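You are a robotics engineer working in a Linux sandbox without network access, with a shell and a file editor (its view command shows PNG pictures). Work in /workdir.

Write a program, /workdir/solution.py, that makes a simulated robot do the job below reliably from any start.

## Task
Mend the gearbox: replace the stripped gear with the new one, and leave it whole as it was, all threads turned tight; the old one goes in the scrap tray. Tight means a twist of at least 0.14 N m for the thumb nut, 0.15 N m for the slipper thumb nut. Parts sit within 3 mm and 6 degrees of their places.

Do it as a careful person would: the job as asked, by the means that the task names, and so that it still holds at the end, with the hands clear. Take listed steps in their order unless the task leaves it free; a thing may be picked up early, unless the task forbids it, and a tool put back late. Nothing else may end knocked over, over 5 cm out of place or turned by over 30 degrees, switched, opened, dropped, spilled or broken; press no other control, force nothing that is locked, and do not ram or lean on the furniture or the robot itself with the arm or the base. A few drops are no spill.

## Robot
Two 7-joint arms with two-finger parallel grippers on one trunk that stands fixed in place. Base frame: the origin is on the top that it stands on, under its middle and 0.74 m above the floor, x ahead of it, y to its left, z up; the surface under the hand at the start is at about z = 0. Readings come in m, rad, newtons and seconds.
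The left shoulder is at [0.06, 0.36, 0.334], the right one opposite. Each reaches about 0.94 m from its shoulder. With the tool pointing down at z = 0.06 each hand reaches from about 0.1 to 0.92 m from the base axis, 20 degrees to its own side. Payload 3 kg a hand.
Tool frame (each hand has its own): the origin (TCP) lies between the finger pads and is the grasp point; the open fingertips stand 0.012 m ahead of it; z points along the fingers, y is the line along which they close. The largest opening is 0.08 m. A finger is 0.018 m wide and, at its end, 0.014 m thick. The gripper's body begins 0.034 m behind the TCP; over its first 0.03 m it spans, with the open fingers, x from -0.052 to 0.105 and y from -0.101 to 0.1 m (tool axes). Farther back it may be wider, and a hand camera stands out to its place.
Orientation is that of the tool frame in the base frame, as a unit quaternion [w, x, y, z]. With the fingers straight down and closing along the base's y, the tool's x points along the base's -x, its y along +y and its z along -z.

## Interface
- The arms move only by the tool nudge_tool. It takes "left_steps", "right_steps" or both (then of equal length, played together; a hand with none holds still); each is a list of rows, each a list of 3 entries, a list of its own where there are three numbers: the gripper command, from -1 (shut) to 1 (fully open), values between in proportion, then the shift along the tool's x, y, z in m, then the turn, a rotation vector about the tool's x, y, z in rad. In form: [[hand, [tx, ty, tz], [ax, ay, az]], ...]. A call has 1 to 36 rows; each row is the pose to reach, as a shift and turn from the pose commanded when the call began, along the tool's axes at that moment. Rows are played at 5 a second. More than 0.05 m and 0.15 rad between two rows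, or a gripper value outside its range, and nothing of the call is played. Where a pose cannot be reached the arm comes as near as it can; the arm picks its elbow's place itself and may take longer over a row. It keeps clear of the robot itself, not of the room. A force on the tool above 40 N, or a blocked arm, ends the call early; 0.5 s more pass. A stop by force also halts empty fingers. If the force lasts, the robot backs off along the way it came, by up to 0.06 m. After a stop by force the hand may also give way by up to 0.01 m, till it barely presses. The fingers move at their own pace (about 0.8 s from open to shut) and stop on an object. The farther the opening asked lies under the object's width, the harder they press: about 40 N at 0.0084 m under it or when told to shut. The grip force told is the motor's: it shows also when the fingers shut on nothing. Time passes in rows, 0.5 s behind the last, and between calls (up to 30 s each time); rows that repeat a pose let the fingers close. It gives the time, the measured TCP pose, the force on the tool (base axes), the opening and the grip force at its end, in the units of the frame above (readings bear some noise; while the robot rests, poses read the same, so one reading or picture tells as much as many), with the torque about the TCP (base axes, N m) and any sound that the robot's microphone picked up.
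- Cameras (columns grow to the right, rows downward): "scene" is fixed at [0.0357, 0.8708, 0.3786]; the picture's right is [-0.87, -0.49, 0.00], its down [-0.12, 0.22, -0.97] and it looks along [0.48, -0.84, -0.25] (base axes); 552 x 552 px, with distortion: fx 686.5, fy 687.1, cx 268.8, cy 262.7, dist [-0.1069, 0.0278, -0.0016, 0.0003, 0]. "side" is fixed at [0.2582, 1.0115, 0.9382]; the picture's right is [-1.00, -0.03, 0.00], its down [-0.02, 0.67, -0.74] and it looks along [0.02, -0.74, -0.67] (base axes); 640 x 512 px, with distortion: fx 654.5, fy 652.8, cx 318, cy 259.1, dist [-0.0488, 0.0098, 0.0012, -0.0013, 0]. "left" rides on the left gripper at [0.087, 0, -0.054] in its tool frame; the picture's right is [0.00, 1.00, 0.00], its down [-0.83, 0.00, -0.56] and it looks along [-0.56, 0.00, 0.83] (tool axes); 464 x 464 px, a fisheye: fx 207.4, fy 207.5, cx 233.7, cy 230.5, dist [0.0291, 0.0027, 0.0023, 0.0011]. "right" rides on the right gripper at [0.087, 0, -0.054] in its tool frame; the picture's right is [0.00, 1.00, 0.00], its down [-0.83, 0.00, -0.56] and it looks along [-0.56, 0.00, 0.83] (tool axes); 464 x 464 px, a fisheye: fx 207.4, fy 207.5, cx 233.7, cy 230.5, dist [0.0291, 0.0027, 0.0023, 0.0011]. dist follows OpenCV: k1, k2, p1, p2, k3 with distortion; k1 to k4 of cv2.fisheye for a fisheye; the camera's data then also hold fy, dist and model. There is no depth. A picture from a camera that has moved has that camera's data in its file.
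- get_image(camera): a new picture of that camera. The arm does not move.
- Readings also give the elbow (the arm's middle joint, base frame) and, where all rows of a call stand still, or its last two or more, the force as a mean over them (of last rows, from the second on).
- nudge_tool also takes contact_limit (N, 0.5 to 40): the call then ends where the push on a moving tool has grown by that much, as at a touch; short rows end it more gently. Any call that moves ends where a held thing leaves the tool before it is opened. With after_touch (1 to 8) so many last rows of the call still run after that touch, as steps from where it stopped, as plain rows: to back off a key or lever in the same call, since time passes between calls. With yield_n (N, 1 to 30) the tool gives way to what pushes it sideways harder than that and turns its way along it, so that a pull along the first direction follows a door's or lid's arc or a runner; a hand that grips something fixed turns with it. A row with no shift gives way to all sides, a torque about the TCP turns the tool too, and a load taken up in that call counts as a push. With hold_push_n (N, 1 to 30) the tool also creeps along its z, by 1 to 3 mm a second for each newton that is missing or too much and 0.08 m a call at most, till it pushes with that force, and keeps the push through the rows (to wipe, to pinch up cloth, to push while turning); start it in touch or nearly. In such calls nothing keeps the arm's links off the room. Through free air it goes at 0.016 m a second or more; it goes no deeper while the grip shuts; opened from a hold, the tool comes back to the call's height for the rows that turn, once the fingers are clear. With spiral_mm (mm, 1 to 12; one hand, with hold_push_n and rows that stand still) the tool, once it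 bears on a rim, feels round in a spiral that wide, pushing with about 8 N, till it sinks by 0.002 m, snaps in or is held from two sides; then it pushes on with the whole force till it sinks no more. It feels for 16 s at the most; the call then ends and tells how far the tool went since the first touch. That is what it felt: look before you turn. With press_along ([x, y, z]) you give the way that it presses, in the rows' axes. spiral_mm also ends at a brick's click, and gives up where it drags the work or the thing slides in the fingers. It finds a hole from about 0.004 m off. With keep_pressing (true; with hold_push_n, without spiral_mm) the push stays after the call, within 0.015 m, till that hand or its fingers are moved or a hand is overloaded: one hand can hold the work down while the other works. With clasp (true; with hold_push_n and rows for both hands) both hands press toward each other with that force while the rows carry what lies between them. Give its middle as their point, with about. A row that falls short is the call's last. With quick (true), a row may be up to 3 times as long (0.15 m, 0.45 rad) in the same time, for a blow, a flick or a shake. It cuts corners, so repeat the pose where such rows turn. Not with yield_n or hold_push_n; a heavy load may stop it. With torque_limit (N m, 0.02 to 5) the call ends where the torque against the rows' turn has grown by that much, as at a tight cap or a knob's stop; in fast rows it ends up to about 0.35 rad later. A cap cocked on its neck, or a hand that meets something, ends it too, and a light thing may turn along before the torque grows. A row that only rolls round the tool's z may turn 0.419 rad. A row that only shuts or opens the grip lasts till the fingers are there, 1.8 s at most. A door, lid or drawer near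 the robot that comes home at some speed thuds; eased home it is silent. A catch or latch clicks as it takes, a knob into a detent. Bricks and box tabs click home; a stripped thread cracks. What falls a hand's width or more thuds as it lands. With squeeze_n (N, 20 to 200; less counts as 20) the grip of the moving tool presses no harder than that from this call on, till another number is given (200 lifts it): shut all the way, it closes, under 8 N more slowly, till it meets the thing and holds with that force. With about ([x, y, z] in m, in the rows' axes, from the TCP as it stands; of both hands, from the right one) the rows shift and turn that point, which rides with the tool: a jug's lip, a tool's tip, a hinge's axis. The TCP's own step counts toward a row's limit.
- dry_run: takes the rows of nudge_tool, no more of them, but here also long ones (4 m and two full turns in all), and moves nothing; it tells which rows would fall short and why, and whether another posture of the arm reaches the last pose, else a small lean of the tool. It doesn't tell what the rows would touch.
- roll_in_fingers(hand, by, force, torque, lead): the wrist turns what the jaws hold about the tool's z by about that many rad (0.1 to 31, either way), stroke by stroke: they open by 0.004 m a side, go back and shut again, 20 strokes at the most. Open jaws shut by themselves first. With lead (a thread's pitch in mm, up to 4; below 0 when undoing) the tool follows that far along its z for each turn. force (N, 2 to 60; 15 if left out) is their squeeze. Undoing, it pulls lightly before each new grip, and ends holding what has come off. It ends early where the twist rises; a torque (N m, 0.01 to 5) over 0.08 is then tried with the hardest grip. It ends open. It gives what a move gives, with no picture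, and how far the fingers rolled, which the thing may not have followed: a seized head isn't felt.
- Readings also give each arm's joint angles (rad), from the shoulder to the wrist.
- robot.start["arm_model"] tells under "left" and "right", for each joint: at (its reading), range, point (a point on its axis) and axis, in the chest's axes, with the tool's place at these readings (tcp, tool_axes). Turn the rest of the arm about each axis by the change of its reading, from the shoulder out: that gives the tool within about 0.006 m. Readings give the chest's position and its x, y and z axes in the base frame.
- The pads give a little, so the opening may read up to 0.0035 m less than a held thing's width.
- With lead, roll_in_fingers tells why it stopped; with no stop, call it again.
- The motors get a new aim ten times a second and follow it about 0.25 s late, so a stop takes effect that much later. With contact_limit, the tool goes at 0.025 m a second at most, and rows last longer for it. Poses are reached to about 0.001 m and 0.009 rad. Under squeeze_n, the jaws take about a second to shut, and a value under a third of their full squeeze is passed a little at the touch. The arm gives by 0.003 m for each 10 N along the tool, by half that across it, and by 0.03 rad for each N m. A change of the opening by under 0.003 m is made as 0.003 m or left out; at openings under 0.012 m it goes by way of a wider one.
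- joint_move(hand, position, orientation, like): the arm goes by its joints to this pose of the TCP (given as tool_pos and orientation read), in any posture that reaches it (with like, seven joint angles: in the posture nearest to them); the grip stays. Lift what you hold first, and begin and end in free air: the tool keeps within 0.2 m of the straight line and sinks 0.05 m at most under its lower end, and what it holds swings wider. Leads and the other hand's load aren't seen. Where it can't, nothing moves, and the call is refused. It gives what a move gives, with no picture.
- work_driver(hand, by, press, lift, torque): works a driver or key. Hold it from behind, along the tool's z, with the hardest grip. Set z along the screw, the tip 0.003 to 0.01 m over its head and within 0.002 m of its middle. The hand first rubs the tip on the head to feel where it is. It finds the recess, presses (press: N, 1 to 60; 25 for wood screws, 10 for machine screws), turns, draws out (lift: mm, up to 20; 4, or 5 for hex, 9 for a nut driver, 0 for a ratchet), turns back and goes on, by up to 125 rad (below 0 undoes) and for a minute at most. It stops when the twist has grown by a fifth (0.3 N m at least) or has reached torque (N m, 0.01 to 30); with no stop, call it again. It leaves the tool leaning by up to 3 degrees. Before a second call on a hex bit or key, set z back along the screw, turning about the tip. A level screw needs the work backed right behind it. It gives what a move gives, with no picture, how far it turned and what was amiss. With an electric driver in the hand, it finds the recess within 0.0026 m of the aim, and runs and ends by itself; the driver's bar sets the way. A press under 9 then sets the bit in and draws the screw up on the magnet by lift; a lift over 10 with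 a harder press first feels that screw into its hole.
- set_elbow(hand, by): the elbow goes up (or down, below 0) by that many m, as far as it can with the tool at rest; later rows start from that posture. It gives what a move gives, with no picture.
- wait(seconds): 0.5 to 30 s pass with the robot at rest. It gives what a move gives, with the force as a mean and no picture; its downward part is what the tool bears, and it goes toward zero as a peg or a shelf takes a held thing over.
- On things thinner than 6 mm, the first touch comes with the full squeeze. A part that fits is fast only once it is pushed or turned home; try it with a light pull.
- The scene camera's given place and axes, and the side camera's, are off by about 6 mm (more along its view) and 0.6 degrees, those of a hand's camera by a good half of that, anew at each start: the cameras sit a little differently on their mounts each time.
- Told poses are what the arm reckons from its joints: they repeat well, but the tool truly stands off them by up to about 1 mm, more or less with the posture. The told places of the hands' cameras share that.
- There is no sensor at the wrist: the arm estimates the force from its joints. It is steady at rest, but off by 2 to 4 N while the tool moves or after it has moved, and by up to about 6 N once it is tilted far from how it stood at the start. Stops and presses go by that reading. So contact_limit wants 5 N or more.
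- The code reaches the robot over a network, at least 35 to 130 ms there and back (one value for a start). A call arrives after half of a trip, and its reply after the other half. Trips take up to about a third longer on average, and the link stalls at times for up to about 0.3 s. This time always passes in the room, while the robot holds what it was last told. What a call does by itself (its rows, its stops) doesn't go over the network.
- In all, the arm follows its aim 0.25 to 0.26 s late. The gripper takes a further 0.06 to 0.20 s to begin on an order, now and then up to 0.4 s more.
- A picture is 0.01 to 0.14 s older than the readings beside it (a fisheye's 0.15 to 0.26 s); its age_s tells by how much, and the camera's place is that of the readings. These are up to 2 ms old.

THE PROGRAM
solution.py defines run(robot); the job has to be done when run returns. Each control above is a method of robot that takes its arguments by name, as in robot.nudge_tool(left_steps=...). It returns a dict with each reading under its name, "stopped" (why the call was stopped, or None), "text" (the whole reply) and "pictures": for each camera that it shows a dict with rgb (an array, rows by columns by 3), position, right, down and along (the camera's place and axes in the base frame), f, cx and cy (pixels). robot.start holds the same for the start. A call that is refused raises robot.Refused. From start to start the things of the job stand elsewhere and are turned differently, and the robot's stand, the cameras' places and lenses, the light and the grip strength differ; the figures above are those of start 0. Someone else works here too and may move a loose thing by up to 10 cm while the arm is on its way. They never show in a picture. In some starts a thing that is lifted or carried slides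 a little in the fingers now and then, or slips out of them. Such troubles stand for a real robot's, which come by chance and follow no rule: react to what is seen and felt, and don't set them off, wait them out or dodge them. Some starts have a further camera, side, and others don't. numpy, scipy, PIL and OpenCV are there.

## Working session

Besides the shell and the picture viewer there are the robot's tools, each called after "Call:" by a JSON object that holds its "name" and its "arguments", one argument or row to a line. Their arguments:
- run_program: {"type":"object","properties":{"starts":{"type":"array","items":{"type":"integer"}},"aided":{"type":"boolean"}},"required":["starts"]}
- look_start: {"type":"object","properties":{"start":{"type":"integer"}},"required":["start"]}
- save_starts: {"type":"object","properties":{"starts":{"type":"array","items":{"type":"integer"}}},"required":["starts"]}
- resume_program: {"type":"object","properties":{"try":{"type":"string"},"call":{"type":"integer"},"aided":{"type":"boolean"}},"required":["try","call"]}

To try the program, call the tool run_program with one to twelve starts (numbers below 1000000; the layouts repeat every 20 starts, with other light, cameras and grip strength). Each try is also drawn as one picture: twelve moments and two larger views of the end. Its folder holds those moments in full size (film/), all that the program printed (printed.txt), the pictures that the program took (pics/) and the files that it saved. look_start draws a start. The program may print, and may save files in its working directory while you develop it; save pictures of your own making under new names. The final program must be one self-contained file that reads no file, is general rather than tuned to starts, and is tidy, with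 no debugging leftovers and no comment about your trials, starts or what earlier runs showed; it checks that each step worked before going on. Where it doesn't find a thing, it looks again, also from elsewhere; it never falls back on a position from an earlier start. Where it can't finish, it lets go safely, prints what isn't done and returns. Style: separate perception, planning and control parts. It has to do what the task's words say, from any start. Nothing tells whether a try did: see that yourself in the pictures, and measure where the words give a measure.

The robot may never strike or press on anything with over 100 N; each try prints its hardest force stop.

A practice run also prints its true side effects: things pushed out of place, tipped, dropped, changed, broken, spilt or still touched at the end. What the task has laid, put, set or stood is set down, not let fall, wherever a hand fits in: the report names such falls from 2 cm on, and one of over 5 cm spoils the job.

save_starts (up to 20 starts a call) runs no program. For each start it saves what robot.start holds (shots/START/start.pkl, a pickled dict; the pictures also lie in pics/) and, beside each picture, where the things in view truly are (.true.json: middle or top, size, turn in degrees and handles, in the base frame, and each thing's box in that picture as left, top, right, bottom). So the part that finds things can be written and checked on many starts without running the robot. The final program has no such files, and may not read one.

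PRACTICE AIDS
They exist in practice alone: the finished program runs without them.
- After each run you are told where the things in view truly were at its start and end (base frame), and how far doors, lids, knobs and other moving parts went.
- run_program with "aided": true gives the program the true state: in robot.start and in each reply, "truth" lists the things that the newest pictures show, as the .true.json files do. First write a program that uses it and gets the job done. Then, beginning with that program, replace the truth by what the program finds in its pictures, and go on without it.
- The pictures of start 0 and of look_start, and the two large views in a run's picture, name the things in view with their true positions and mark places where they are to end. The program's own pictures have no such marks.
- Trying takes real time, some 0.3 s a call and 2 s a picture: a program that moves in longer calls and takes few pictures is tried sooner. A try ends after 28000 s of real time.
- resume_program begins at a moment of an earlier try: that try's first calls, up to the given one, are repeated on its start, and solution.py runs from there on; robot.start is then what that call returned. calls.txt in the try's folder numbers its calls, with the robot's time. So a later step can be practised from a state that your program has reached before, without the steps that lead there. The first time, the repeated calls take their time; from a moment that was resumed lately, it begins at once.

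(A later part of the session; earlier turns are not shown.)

View /workdir/m_scene.png

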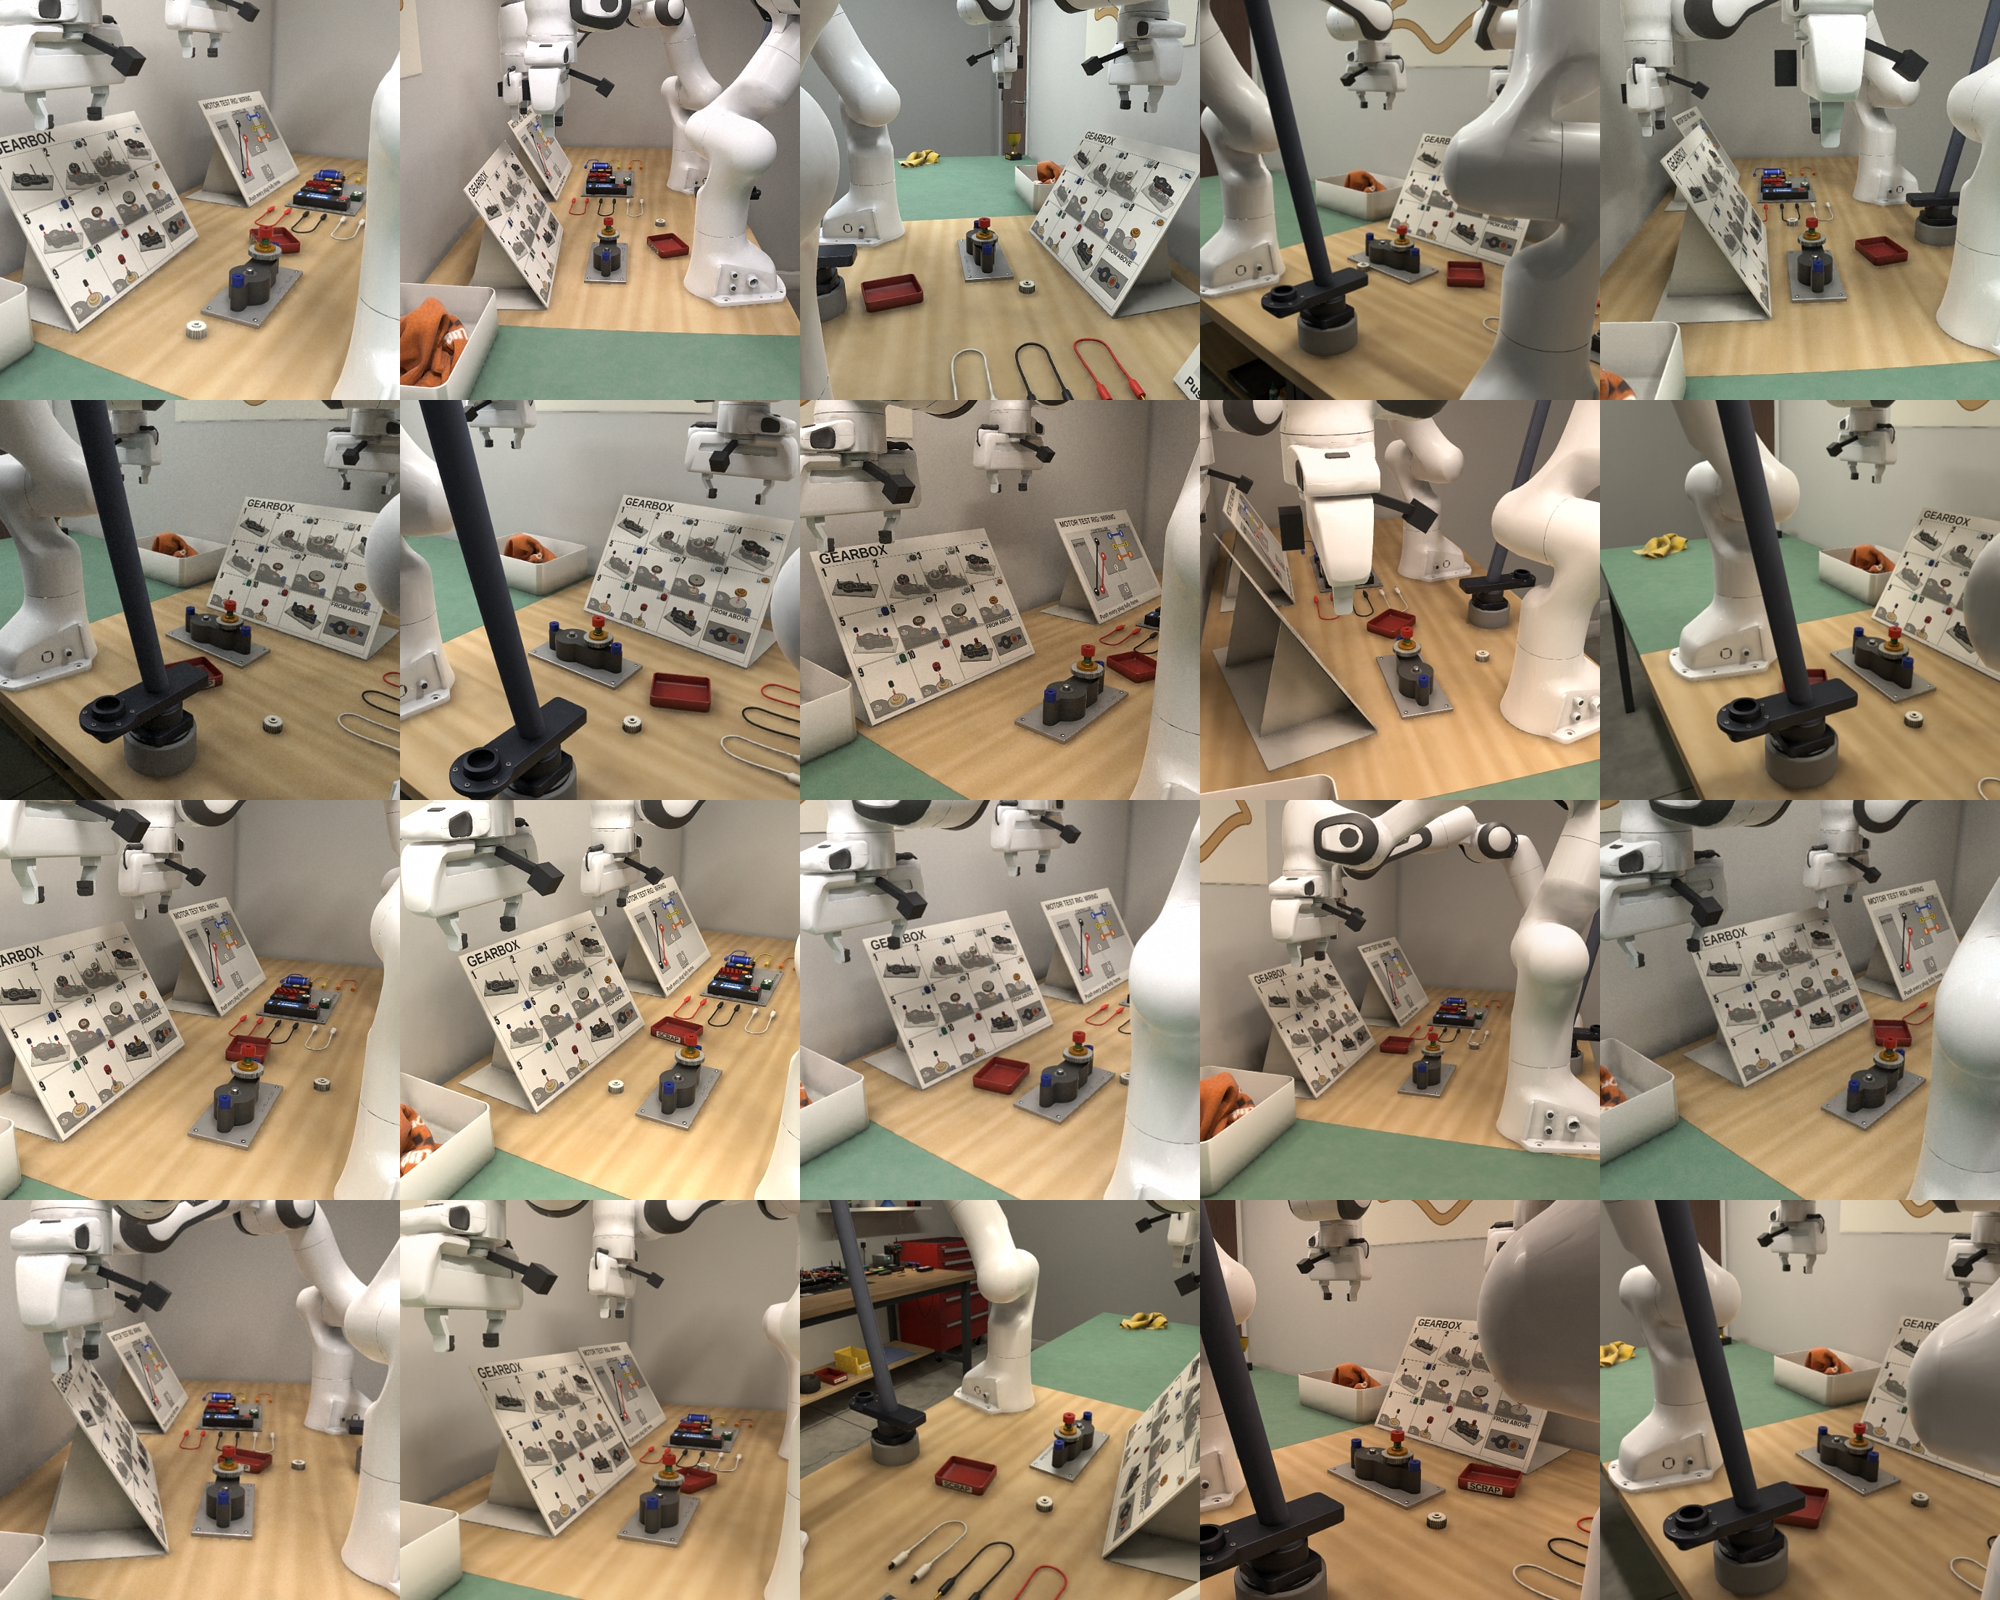

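View /workdir/m_side.png

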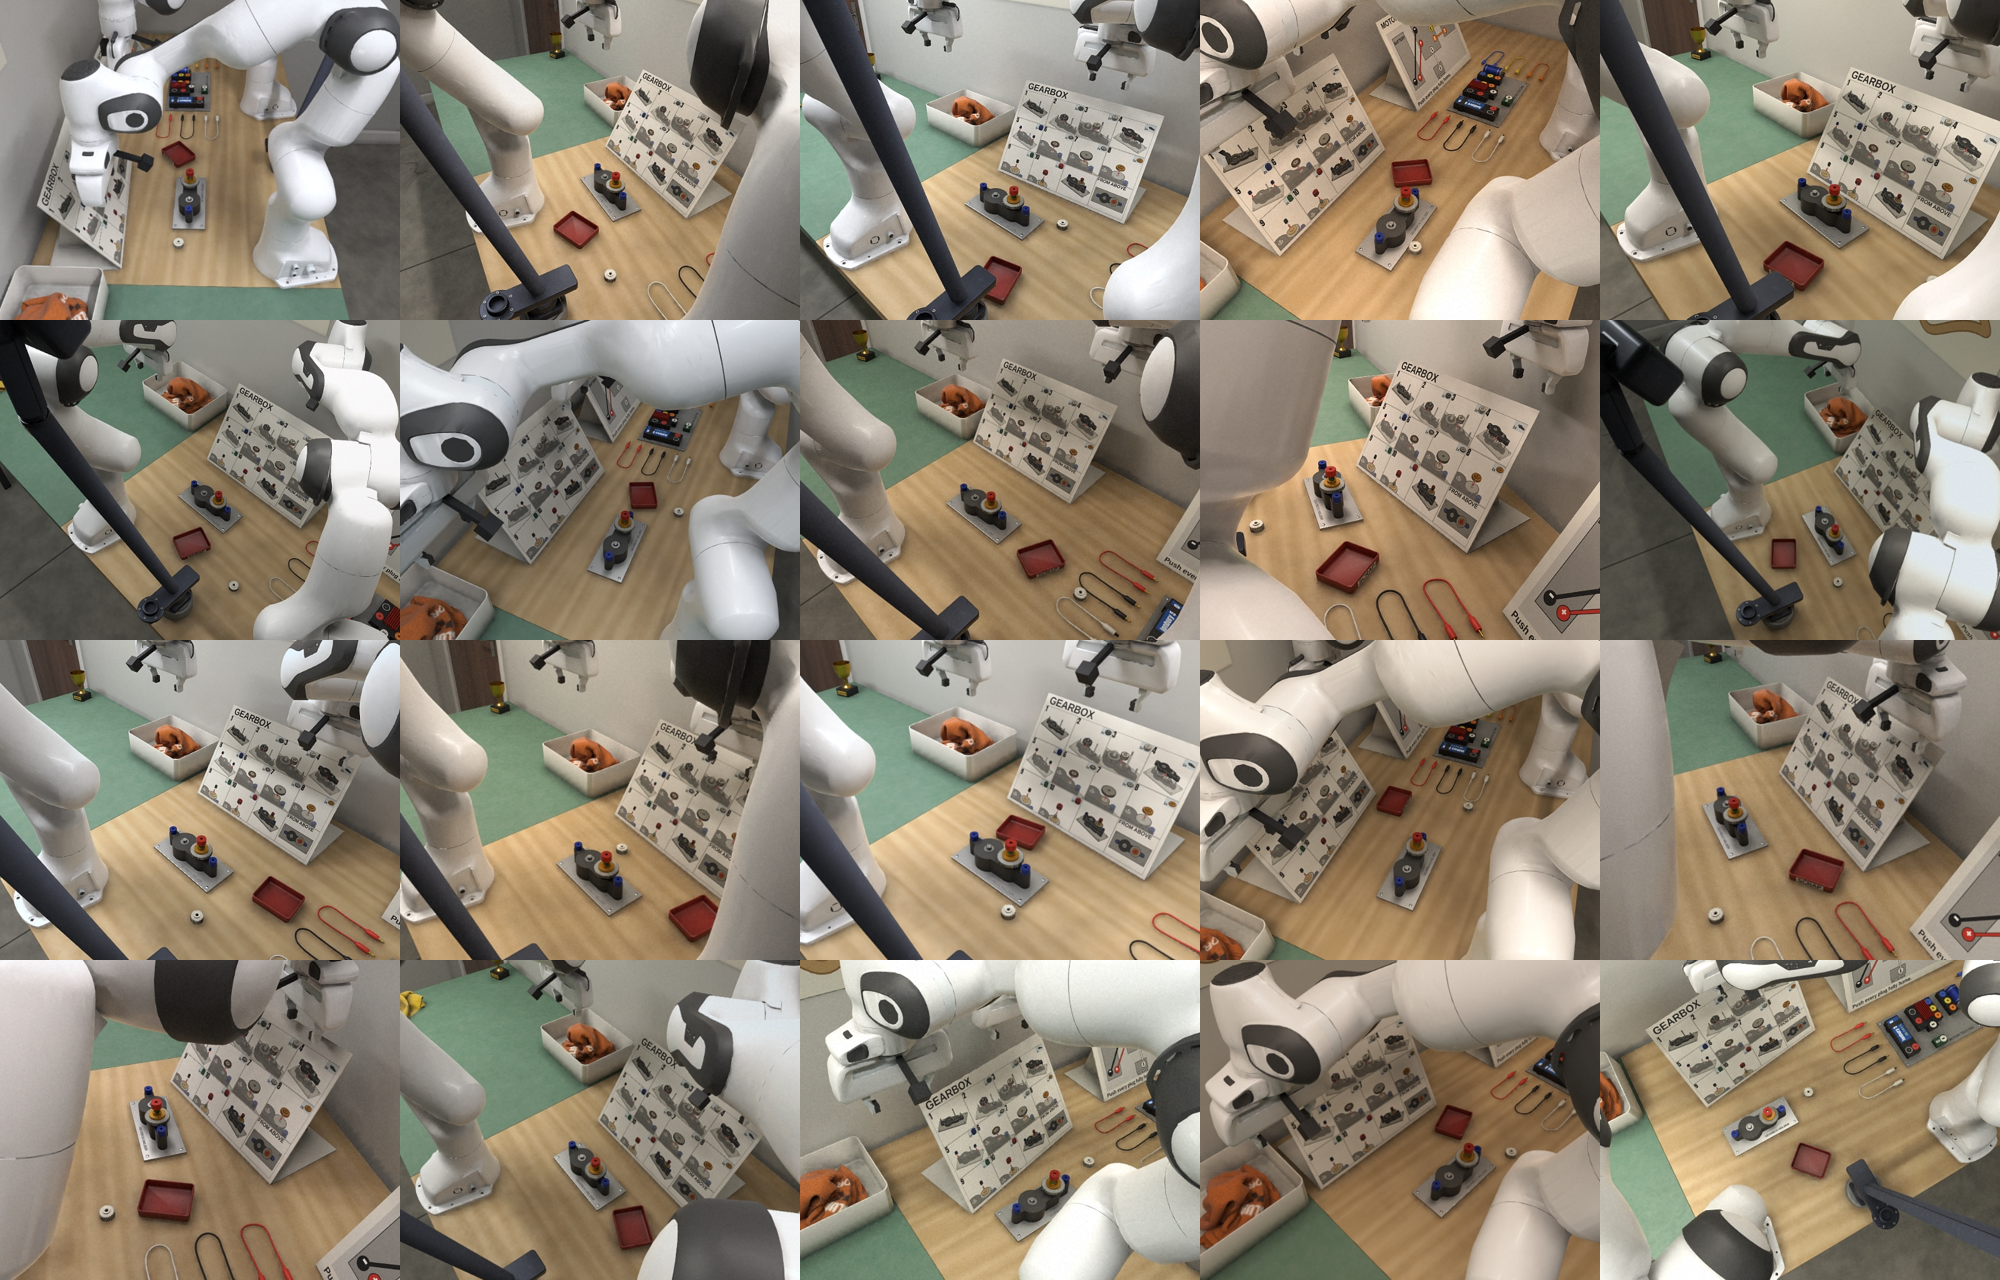

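```bash
cd /workdir; python3 - <<'E'
from PIL import Image
a=Image.open('shots/7/pics/000_scene.png').crop((0,150,360,460)).resize((1440,1240),Image.LANCZOS); a.save('t1.png')
a=Image.open('shots/12/pics/000_side.png').crop((200,60,640,400)).resize((1540,1190),Image.LANCZOS); a.save('t2.png')
E
```

```text
(no output)
```

View /workdir/t1.png

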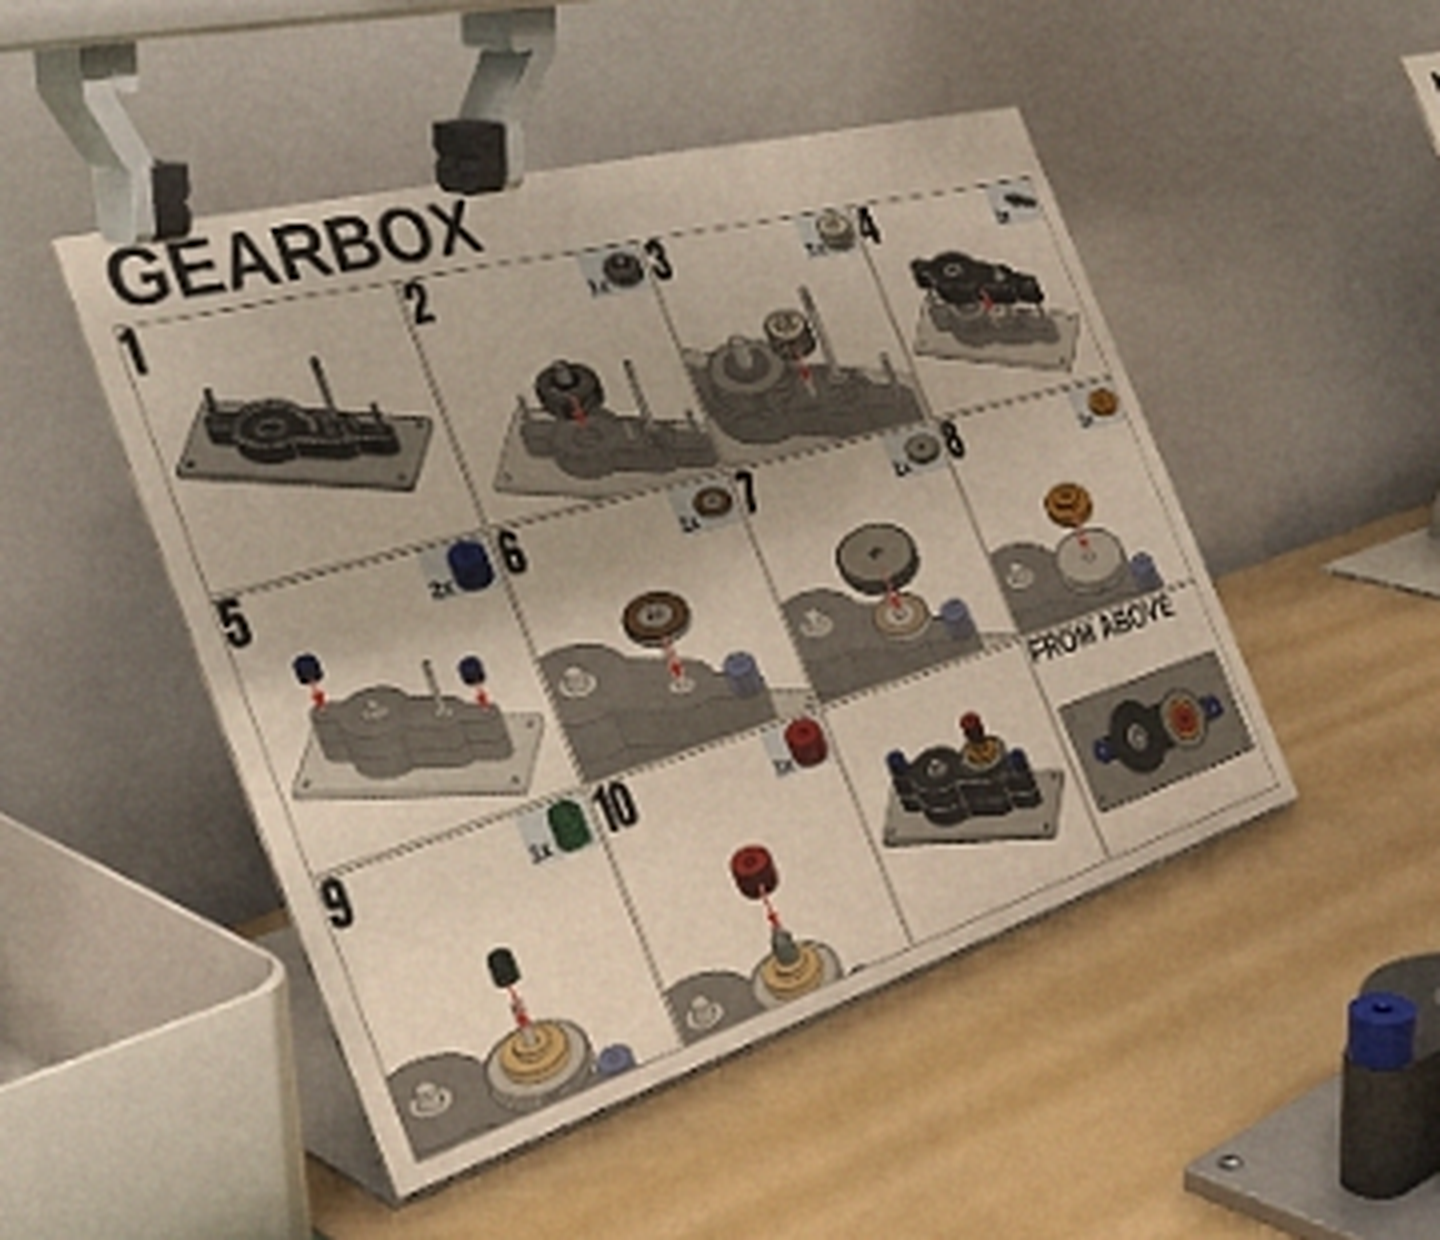

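View /workdir/t2.png

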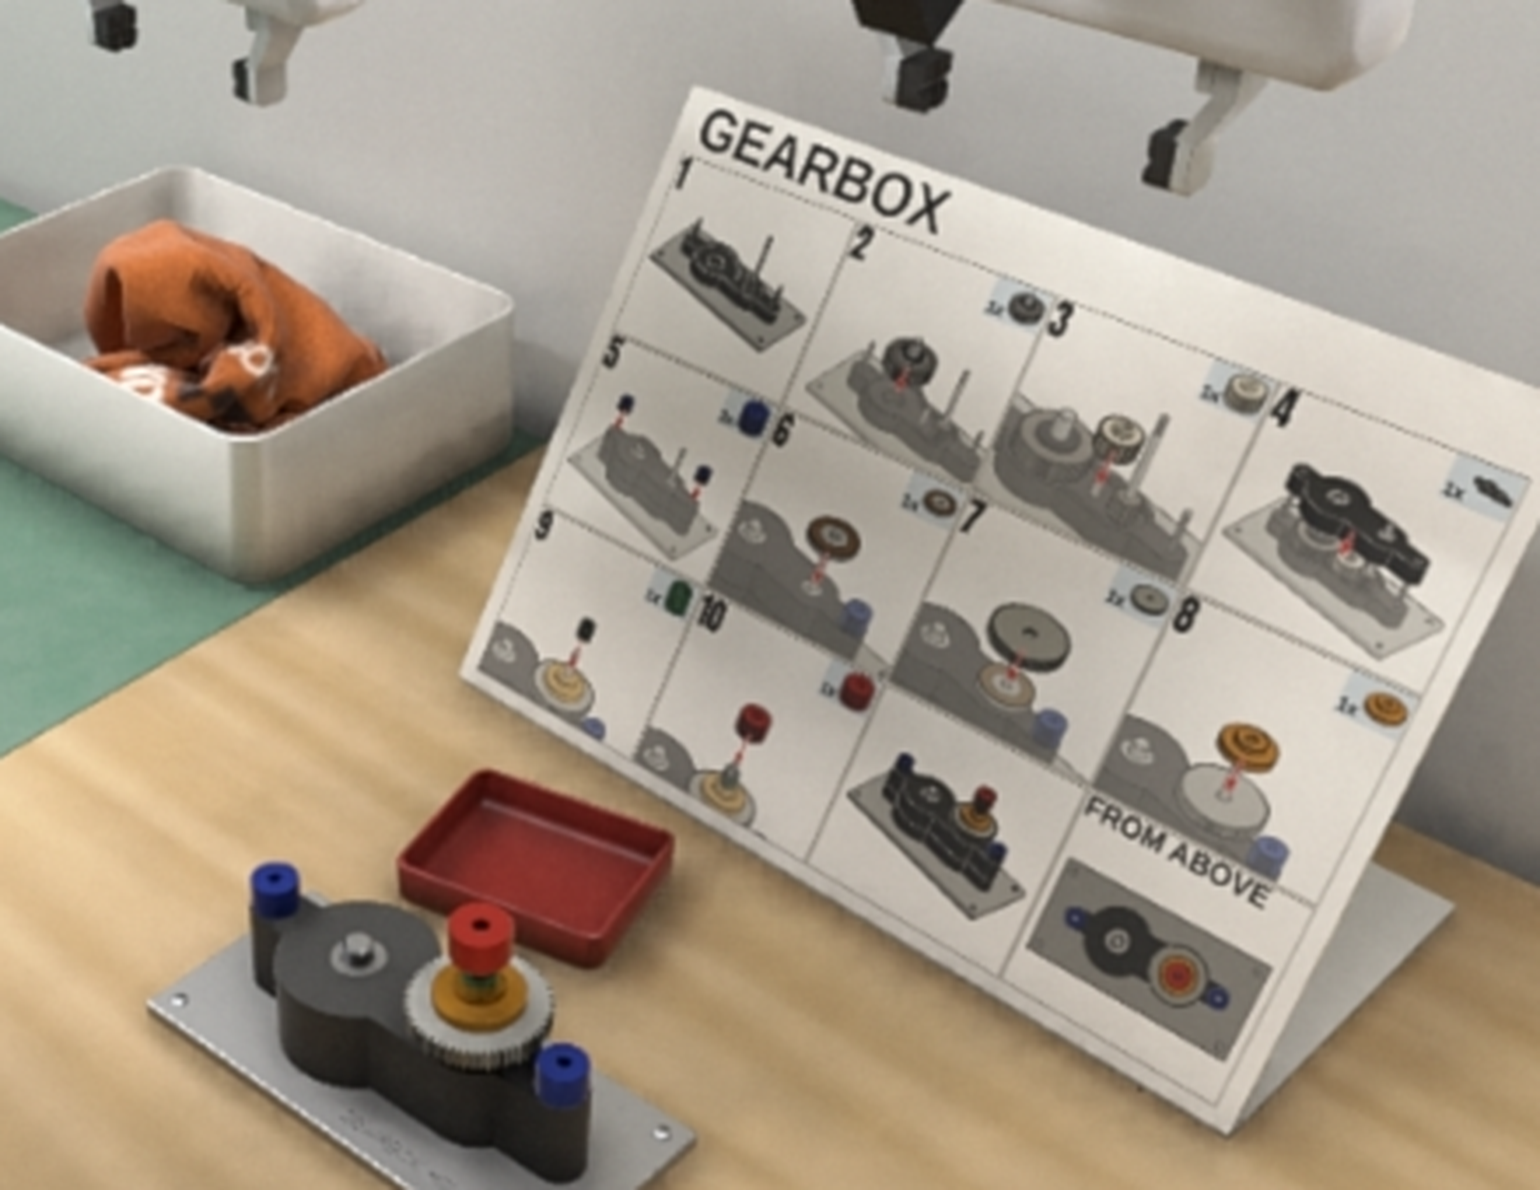

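```bash
cd /workdir; mkdir -p dev; cat > dev/base.py <<'E'
import numpy as np, cv2, pickle, time, os
from scipy.spatial.transform import Rotation as Rot

def quatR(q):
    return Rot.from_quat([q[1],q[2],q[3],q[0]]).as_matrix()
def downR(yaw):
    return Rot.from_euler('z',yaw).as_matrix()@np.diag([-1.,1,-1])
class Arm:
    def __init__(s,robot,hand):
        s.robot=robot; s.hand=hand; s.r=robot.start
        s.p=np.array(s.r[hand+'_tool_pos'],float); s.R=quatR(s.r[hand+'_orientation']); s.g=s.r[hand+'_opening']/0.04-1
        s.g=float(np.clip(s.g,-1,1))
    def meas(s):
        return np.array(s.r[s.hand+'_tool_pos'],float), quatR(s.r[s.hand+'_orientation'])
    def sync(s):
        s.p,s.R=s.meas()
    def go(s,p=None,R=None,g=None,step=0.04,ang=0.14,hold=0,**kw):
        p=s.p if p is None else np.array(p,float); R=s.R if R is None else R
        if g is not None: s.g=g
        while True:
            d=s.R.T@(p-s.p); rv=Rot.from_matrix(s.R.T@R).as_rotvec()
            n=max(1,int(np.ceil(max(np.linalg.norm(d)/step,np.linalg.norm(rv)/ang))))
            m=min(n,36-hold)
            rows=[[s.g,list(d*i/n),list(rv*i/n)] for i in range(1,m+1)]
            if m==n: rows+=[rows[-1]]*hold
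            s.r=s.robot.nudge_tool(**{s.hand+'_steps':rows},**kw)
            s.p=s.p+s.R@d*m/n; s.R=s.R@Rot.from_rotvec(rv*m/n).as_matrix()
            if s.r['stopped'] or kw.get('hold_push_n'):
                s.sync(); return s.r
            if m==n: return s.r
    def show(s,tag=''):
        r=s.r;h=s.hand
        print(tag,'t',r['time'],'cmd',np.round(s.p,4),'pos',r[h+'_tool_pos'],'q',r[h+'_orientation'],'F',r[h+'_contact_force'],'T',r[h+'_wrist_torque'],'open',r[h+'_opening'],'grip',r[h+'_grasp_force'],'stop',r['stopped'])
    def snap(s,name,cam=None):
        cam=cam or s.hand
        r=s.robot.get_image(camera=cam)
        pic=dict(r['pictures'][cam]); pic['tool_pos']=r[s.hand+'_tool_pos']; pic['tool_q']=r[s.hand+'_orientation']; pic['opening']=r[s.hand+'_opening']; pic['truth']=r.get('truth')
        pickle.dump(pic,open(name+'.pkl','wb'))
        return r
E
cat > dev/e1.py <<'E'
def run(robot):
    print(os.getcwd(), os.listdir('.'), dir(robot))
    L=Arm(robot,'left'); A=Arm(robot,'right')
    t=time.time()
    r=L.go([0.3,0.55,0.4]); print(r['text']); print(list(r.keys()), list(r['pictures'].keys()),time.time()-t)
    A.go([0.36,0.131,0.33]); A.show()
    t=time.time(); r=A.snap('a0'); print(r['text'], time.time()-t)
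    A.go([0.31,0.131,0.2]); A.show(); A.snap('a1')
    A.go([0.31,0.131,0.125],step=0.02); A.show(); A.snap('a2')
    A.go(R=downR(np.pi/2)); A.show(); A.snap('a3')
    A.go([0.31,0.131,0.098],step=0.01); A.show(); A.snap('a4')
    r=robot.dry_run(right_steps=[[1,[0,0,-0.1],[0,0,0]],[1,[0.5,0,-0.1],[0,0,0]]]); print(r)
    r=robot.roll_in_fingers(hand='right',by=-6.3,force=20,lead=-1.0); print(r['text']); print(r.keys())
    A.r=r; A.snap('a5')
    r=robot.roll_in_fingers(hand='right',by=-20,force=20,lead=-1.0); print(r['text'])
    A.r=r; A.snap('a6')
    r=robot.roll_in_fingers(hand='right',by=-20,force=20,lead=-1.0); print(r['text'])
    A.r=r; A.snap('a7')
E
cat dev/base.py dev/e1.py > solution.py
```

```text
(no output)
```

Call:
{"name": "run_program", "arguments": {
  "starts": [0],
  "aided": true
}}

```text
start 0: the program crashed; ended at 4 s after 3 calls; force stops 0; side effects: none; picture: runs/002_start0/film.png
truly, at the start (base frame, m): differential gear middle [0.31, 0.194, 0.034], turned -90.0 degrees; new gear middle [0.335, 0.323, 0.009], turned 172.0 degrees; gear cover middle [0.31, 0.165, 0.037], turned -90.0 degrees; inner slipper plate middle [0.31, 0.131, 0.053], turned -90.0 degrees; slipper spur gear middle [0.31, 0.131, 0.062], turned -90.0 degrees; pressure plate middle [0.31, 0.131, 0.071], turned -90.0 degrees; slipper spring middle [0.31, 0.131, 0.083], turned -90.0 degrees; thumb nut middle [0.31, 0.24, 0.055], turned -90.0 degrees; thumb nut middle [0.31, 0.09, 0.055], turned -90.0 degrees; slipper thumb nut middle [0.31, 0.131, 0.097], turned -90.0 degrees; scrap tray top [0.359, -0.05, 0.004], turned 129.0 degrees; gearbox leaflet middle [0.594, 0.205, 0.133], turned -85.0 degrees; orange t-shirt middle [0.601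, 0.59, 0.039], its own corners (two of the hem, then the upper outer ends) [[0.681, 0.586, 0.006], [0.606, 0.567, 0.005], [0.584, 0.689, 0.005], [0.662, 0.517, 0.007]], the middle of its top edge [0.511, 0.643, 0.005], 17% lying open; laundry tub middle [0.61, 0.6, 0.045], turned -90.0 degrees; scrap tray middle [0.359, -0.05, 0.011], turned 129.0 degrees; red lead middle [0.425, -0.194, 0.003]
truly, at the end (base frame, m): differential gear middle [0.31, 0.194, 0.034], turned -90.0 degrees; new gear middle [0.335, 0.323, 0.009], turned 172.0 degrees; gear cover middle [0.31, 0.165, 0.037], turned -90.0 degrees; inner slipper plate middle [0.31, 0.131, 0.053], turned -90.0 degrees; slipper spur gear middle [0.31, 0.131, 0.062], turned -90.0 degrees; pressure plate middle [0.31, 0.131, 0.071], turned -90.0 degrees; slipper spring middle [0.31, 0.131, 0.083], turned -90.0 degrees; thumb nut middle [0.31, 0.24, 0.055], turned -90.0 degrees; thumb nut middle [0.31, 0.09, 0.055], turned -90.0 degrees; slipper thumb nut middle [0.31, 0.131, 0.097], turned -90.0 degrees; scrap tray top [0.359, -0.05, 0.004], turned 129.0 degrees; gearbox leaflet middle [0.594, 0.205, 0.133], turned -85.0 degrees; scrap tray middle [0.359, -0.05, 0.011], turned 129.0 degrees
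neno__', '__format__', '__ge__', '__getattr__', '__getattribute__', '__getstate__', '__gt__', '__hash__', '__init__', '__init_subclass__', '__le__', '__lt__', '__module__', '__ne__', '__new__', '__reduce__', '__reduce_ex__', '__repr__', '__setattr__', '__sizeof__', '__static_attributes__', '__str__', '__subclasshook__', '__weakref__', '_answer', '_n', 'start']
time: 2.2
left_tool_pos: [0.2998, 0.5496, 0.3998]
left_orientation: [0.002, 0.0, 1.0, 0.0]
left_contact_force: [1.4, -0.6, -0.6]
left_wrist_torque: [0.19, 0.09, 0.02]
left_opening: 0.0799
left_grasp_force: 0.0
left_joint angles: [-0.319, -0.857, -0.269, 2.606, -0.204, 1.375, -0.459]
left_elbow: [-0.1239, 0.3222, 0.6011]
right_tool_pos: [0.4837, 0.0328, 0.3872]
right_orientation: [0.0, -0.001, 1.0, 0.0]
right_contact_force: [0.4, 0.6, 0.0]
right_wrist_torque: [-0.07, 0.06, -0.09]
right_opening: 0.0799
right_grasp_force: 0.1
right_joint angles: [0.658, 0.058, 0.091, 1.855, -0.005, 1.23, 0.75]
right_elbow: [0.135, -0.2929, 0.645]
left joints allow a turn about the tool's z of: [4.014, -3.84]
chest position: [0.0002, -0.0, 0.3341]
chest axes: [[1.0, 0.0001, 0.0], [-0.0001, 1.0, 0.0], [0.0, 0.0, 1.0]]
['stopped', 'text', 'time', 'left_tool_pos', 'left_orientation', 'left_contact_force', 'left_wrist_torque', 'left_opening', 'left_grasp_force', 'left_joint angles', 'left_elbow', 'right_tool_pos', 'right_orientation', 'right_contact_force', 'right_wrist_torque', 'right_opening', 'right_grasp_force', 'right_joint angles', 'right_elbow', "left joints allow a turn about the tool's z of", 'chest position', 'chest axes', 'truth', 'pictures'] [] 2.2901861667633057
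 t 3.7 cmd [0.36  0.131 0.33 ] pos [0.3602, 0.1308, 0.3298] q [0.001, 0.0, 1.0, -0.001] F [1.9, 2.3, -2.2] T [-0.25, 0.1, 0.04] open 0.0799 grip 0.2 stop None
Traceback (most recent call last):
  File "solution.py", line 46, in run
    t=time.time(); r=A.snap('a0'); print(r['text'], time.time()-t)
                     ~~~~~~^^^^^^
  File "solution.py", line 37, in snap
    pic=dict(r['pictures'][cam]); pic['tool_pos']=r[s.hand+'_tool_pos']; pic['tool_q']=r[s.hand+'_orientation']; pic['opening']=r[s.hand+'_opening']; pic['truth']=r.get('truth')
                                                  ~^^^^^^^^^^^^^^^^^^^^
KeyError: 'right_tool_pos'
```

```bash
cd /workdir; sed -i "s/pic\['tool_pos'\]=r\[s.hand+'_tool_pos'\]; pic\['tool_q'\]=r\[s.hand+'_orientation'\]; pic\['opening'\]=r\[s.hand+'_opening'\]/pic['tool_pos']=s.r[s.hand+'_tool_pos']; pic['tool_q']=s.r[s.hand+'_orientation']; pic['opening']=s.r[s.hand+'_opening']/" dev/base.py
sed -i "s/print(os.getcwd(), os.listdir('.'), dir(robot))/print(os.getcwd(), os.listdir('.'))/; s/r=L.go(\[0.3,0.55,0.4\]);.*/r=L.go([0.3,0.55,0.4])/" dev/e1.py
cat dev/base.py dev/e1.py > solution.py; ls runs/002_start0; cat runs/002_start0/calls.txt
```

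```text
calls.txt
film
film.png
pics
printed.txt
solution.py
1 2.2 s nudge_tool
2 3.7 s nudge_tool
3 3.8 s get_image
```

Call:
{"name": "run_program", "arguments": {
  "starts": [0],
  "aided": true
}}

```text
start 0: the program ran to its end; ended at 183 s after 18 calls; force stops 0; side effects: gb knob is still touched; picture: runs/003_start0/film.png
truly, at the start (base frame, m): differential gear middle [0.31, 0.194, 0.034], turned -90.0 degrees; new gear middle [0.335, 0.323, 0.009], turned 172.0 degrees; gear cover middle [0.31, 0.165, 0.037], turned -90.0 degrees; inner slipper plate middle [0.31, 0.131, 0.053], turned -90.0 degrees; slipper spur gear middle [0.31, 0.131, 0.062], turned -90.0 degrees; pressure plate middle [0.31, 0.131, 0.071], turned -90.0 degrees; slipper spring middle [0.31, 0.131, 0.083], turned -90.0 degrees; thumb nut middle [0.31, 0.24, 0.055], turned -90.0 degrees; thumb nut middle [0.31, 0.09, 0.055], turned -90.0 degrees; slipper thumb nut middle [0.31, 0.131, 0.097], turned -90.0 degrees; scrap tray top [0.359, -0.05, 0.004], turned 129.0 degrees; gearbox leaflet middle [0.594, 0.205, 0.133], turned -85.0 degrees; orange t-shirt middle [0.601, 0.59, 0.039], its own corners (two of the hem, then the upper outer ends) [[0.681, 0.586, 0.006], [0.606, 0.567, 0.005], [0.584, 0.689, 0.005], [0.662, 0.517, 0.007]], the middle of its top edge [0.511, 0.643, 0.005], 17% lying open; laundry tub middle [0.61, 0.6, 0.045], turned -90.0 degrees; scrap tray middle [0.359, -0.05, 0.011], turned 129.0 degrees; red lead middle [0.425, -0.194, 0.003]
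truly, at the end (base frame, m): differential gear middle [0.31, 0.194, 0.034], turned -90.0 degrees; new gear middle [0.335, 0.323, 0.009], turned 172.0 degrees; gear cover middle [0.31, 0.165, 0.037], turned -90.0 degrees; inner slipper plate middle [0.31, 0.131, 0.053], turned -90.0 degrees; slipper spur gear middle [0.31, 0.131, 0.062], turned -90.0 degrees; pressure plate middle [0.31, 0.131, 0.071], turned -90.0 degrees; slipper spring middle [0.31, 0.131, 0.083], turned -90.0 degrees; thumb nut middle [0.31, 0.24, 0.055], turned -90.0 degrees; thumb nut middle [0.31, 0.09, 0.055], turned -90.0 degrees; slipper thumb nut middle [0.31, 0.131, 0.108], turned -70.0 degrees; scrap tray top [0.359, -0.05, 0.004], turned 129.0 degrees; scrap tray middle [0.359, -0.05, 0.011], turned 129.0 degrees; gearbox leaflet middle [0.594, 0.205, 0.133], turned -85.0 degrees; black lead middle [0.335, -0.194, 0.003]; white lead middle [0.245, -0.194, 0.003]; red lead middle [0.425, -0.194, 0.003]
]
right_wrist_torque: [-0.2, 0.01, 0.03]
right_opening: 0.0377
right_grasp_force: 0.0
right_joint angles: [0.103, 0.707, 0.99, 2.154, -0.894, 0.77, -3.042]
right_elbow: [0.291, -0.267, 0.5451]
chest position: [0.0002, -0.0, 0.3341]
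chest axes: [[1.0, 0.0, 0.0], [0.0, 1.0, 0.0], [0.0, 0.0, 1.0]]
fingers rolled: -6.301
strokes: 3
dict_keys(['stopped', 'text', 'time', 'left_tool_pos', 'left_orientation', 'left_contact_force', 'left_mean force', 'left_wrist_torque', 'left_opening', 'left_grasp_force', 'left_joint angles', 'left_elbow', 'right_tool_pos', 'right_orientation', 'right_contact_force', 'right_mean force', 'right_wrist_torque', 'right_opening', 'right_grasp_force', 'right_joint angles', 'right_elbow', 'chest position', 'chest axes', 'fingers rolled', 'strokes', 'truth', 'pictures'])
time: 111.7
left_tool_pos: [0.3002, 0.5498, 0.3999]
left_orientation: [0.001, 0.0, 1.0, 0.0]
left_contact_force: [1.1, -1.4, -0.3]
left_mean force: [1.16, -1.35, -0.32]
left_wrist_torque: [0.31, 0.07, 0.09]
left_opening: 0.0799
left_grasp_force: 0.0
left_joint angles: [-0.319, -0.855, -0.269, 2.606, -0.204, 1.375, -0.457]
left_elbow: [-0.124, 0.3221, 0.6021]
right_tool_pos: [0.3096, 0.1311, 0.1017]
right_orientation: [0.003, 0.565, 0.825, -0.002]
right_contact_force: [-0.6, 2.3, -1.6]
right_mean force: [-0.64, 2.32, -1.67]
right_wrist_torque: [-0.27, -0.01, 0.02]
right_opening: 0.0377
right_grasp_force: 0.0
right_joint angles: [0.059, 0.752, 1.045, 2.143, -0.948, 0.824, -3.365]
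right_elbow: [0.3009, -0.274, 0.537]
chest position: [0.0002, -0.0, 0.3341]
chest axes: [[1.0, 0.0, 0.0], [0.0, 1.0, 0.0], [0.0, 0.0, 1.0]]
fingers rolled: -16.057
strokes: 6
time: 183.1
left_tool_pos: [0.3002, 0.5498, 0.3999]
left_orientation: [0.001, 0.0, 1.0, 0.0]
left_contact_force: [0.9, -1.4, -0.3]
left_wrist_torque: [0.31, 0.06, 0.08]
left_opening: 0.0799
left_grasp_force: 0.1
left_joint angles: [-0.319, -0.855, -0.269, 2.606, -0.204, 1.375, -0.457]
left_elbow: [-0.124, 0.3221, 0.6021]
right_tool_pos: [0.31, 0.131, 0.1102]
right_orientation: [0.004, 0.562, 0.827, 0.003]
right_contact_force: [-0.3, 0.8, -1.3]
right_wrist_torque: [-0.13, -0.11, -0.07]
right_opening: 0.0235
right_grasp_force: 19.0
right_joint angles: [0.047, 0.728, 1.059, 2.155, -0.934, 0.819, -3.375]
right_elbow: [0.2969, -0.277, 0.5429]
chest position: [0.0002, -0.0, 0.3341]
chest axes: [[1.0, 0.0, 0.0], [0.0, 1.0, 0.0], [0.0, 0.0, 1.0]]
fingers rolled: -15.708
strokes: 6
stopped: it has come off its thread and is still held
```

```bash
cd /workdir; head -40 runs/003_start0/printed.txt | cut -c1-600; cat runs/003_start0/calls.txt; ls runs/003_start0 runs/003_start0/pics
cat > mont.py <<'E'
import sys
from PIL import Image
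# usage: mont.py out cols scale files...
out=sys.argv[1]; cols=int(sys.argv[2]); sc=float(sys.argv[3]); fs=sys.argv[4:]
ims=[]
for f in fs:
    box=None
    if '@' in f:
        f,b=f.split('@'); box=tuple(map(int,b.split(',')))
    if f.endswith('.pkl'):
        import pickle; a=Image.fromarray(pickle.load(open(f,'rb'))['rgb'])
    else: a=Image.open(f).convert('RGB')
    if box: a=a.crop(box)
    ims.append(a.resize((int(a.width*sc),int(a.height*sc)),Image.LANCZOS if sc<1 else Image.BICUBIC))
w=max(i.width for i in ims);h=max(i.height for i in ims)
rows=(len(ims)+cols-1)//cols
M=Image.new('RGB',(w*cols,h*rows))
for k,i in enumerate(ims): M.paste(i,((k%cols)*w,(k//cols)*h))
M.save(out)
E
python3 mont.py t1.png 4 1 runs/003_start0/a[0-7].pkl
```

```text
/workdir/runs/003_start0 ['.link', 'solution.py', 'printed.txt', 'pics']
 t 3.6 cmd [0.36  0.131 0.33 ] pos [0.3603, 0.1311, 0.3294] q [0.001, 0.0, 1.0, -0.001] F [2.1, 0.9, -3.3] T [-0.18, 0.09, 0.09] open 0.0799 grip 0.0 stop None
taken 1.815368413925171
 t 5.0 cmd [0.31  0.131 0.2  ] pos [0.3101, 0.1312, 0.2001] q [0.0, -0.001, 1.0, 0.0] F [0.9, 2.4, -1.7] T [-0.19, 0.0, 0.06] open 0.0799 grip 0.0 stop None
 t 6.4 cmd [0.31  0.131 0.125] pos [0.3098, 0.1312, 0.1251] q [0.0, 0.0, 1.0, 0.0] F [0.4, 1.1, -0.6] T [-0.16, -0.03, 0.02] open 0.0799 grip 0.0 stop None
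 t 9.4 cmd [0.31  0.131 0.125] pos [0.3104, 0.1313, 0.125] q [0.002, -0.706, 0.708, -0.002] F [-0.3, 2.3, -1.9] T [-0.2, -0.09, -0.1] open 0.0799 grip 0.1 stop None
 t 10.7 cmd [0.31  0.131 0.098] pos [0.3103, 0.1312, 0.0979] q [0.002, -0.705, 0.709, -0.002] F [-0.5, 2.4, -1.4] T [-0.13, -0.09, 0.1] open 0.0799 grip 0.0 stop None
{'stopped': None, 'text': "right hand would fall short: row 2 (row 2: the arm would meet the robot's body; short by 0.046 m and 0.0 rad; no clear posture reaches the last pose from here; it does with the tool turned by [0.0, -0.262, 0.0] rad about the base axes)", 'right hand would fall short': "row 2 (row 2: the arm would meet the robot's body; short by 0.046 m and 0.0 rad; no clear posture reaches the last pose from here; it does with the tool turned by [0.0, -0.262, 0.0] rad about the base axes)", 'truth': [{'name': 'differential gear', 'centre': [0.31, 0.194, 0.034], 'size': [0.051, 0.051,
time: 37.7
left_tool_pos: [0.3002, 0.5498, 0.3999]
left_orientation: [0.001, 0.0, 1.0, 0.0]
left_contact_force: [1.2, -1.4, -0.2]
left_mean force: [1.24, -1.31, -0.15]
left_wrist_torque: [0.3, 0.07, 0.09]
left_opening: 0.0799
left_grasp_force: 0.1
left_joint angles: [-0.319, -0.855, -0.269, 2.606, -0.204, 1.375, -0.457]
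left_elbow: [-0.124, 0.3221, 0.6021]
right_tool_pos: [0.3098, 0.1315, 0.099]
right_orientation: [0.0, 0.7, 0.714, 0.001]
right_contact_force: [0.2, 1.8, -3.5]
right_mean force: [0.27, 1.81, -3.49]
right_wrist_torque: [-0.2, 0.01, 0.03]
right_opening: 0.0377
right_grasp_force: 0.0
right_joint angles: [0.103, 0.707, 0.99, 2.154, -0.894, 0.77, -3.042]
right_elbow: [0.291, -0.267, 0.5451]
chest position: [0.0002, -0.0, 0.3341]
chest axes: [[1.0, 0.0, 0.0], [0.0, 1.0, 0.0], [0.0, 0.0, 1.0]]
fingers rolled: -6.301
strokes: 3
dict_keys(['stopped', 'text', 'time', 'left_tool_pos', 'left_orientation', 'left_contact_force', 'left_mean force', 'left_wrist_torque', 'left_opening', 'left_grasp_force', 'left_joint angles', 'left_elbow', 'right_tool_pos', 'right_orientation', 'right_contact_force', 'right_mean force', 'right_wrist_torque', 'right_opening', 'right_grasp_force', 'right_joint angles', 'right_elbow', 'chest position', 'chest axes', 'fingers rolled', 'strokes', 'truth', 'pictures'])
time: 111.7
left_tool_pos: [0.3002, 0.5498, 0.3999]
left_orientation: [0.001, 0.0, 1.0, 0.0]
left_contact_force: [1.1, -1.4, -0.3]
left_mean force: [1.16, -1.35, -0.32]
left_wrist_torque: [0.31, 0.07, 0.09]
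left_opening: 0.0799
left_grasp_force: 0.0
1 2.0 s nudge_tool
2 3.6 s nudge_tool
3 3.6 s get_image
4 5.0 s nudge_tool
5 5.0 s get_image
6 6.4 s nudge_tool
7 6.5 s get_image
8 9.4 s nudge_tool
9 9.5 s get_image
10 10.7 s nudge_tool
11 10.7 s get_image
12 10.8 s dry_run
13 37.7 s roll_in_fingers
14 37.8 s get_image
15 111.7 s roll_in_fingers
16 111.7 s get_image
17 183.1 s roll_in_fingers
18 183.2 s get_image
runs/003_start0:
a0.pkl
a1.pkl
a2.pkl
a3.pkl
a4.pkl
a5.pkl
a6.pkl
a7.pkl
calls.txt
film
film.png
pics
printed.txt
solution.py

runs/003_start0/pics:
000_left.json
000_left.png
000_right.json
000_right.png
000_scene.json
000_scene.png
000_side.json
000_side.png
003_right.json
003_right.png
005_right.json
005_right.png
008_right.json
008_right.png
010_right.json
010_right.png
013_right.json
013_right.png
017_right.json
017_right.png
020_right.json
020_right.png
023_right.json
023_right.png
```

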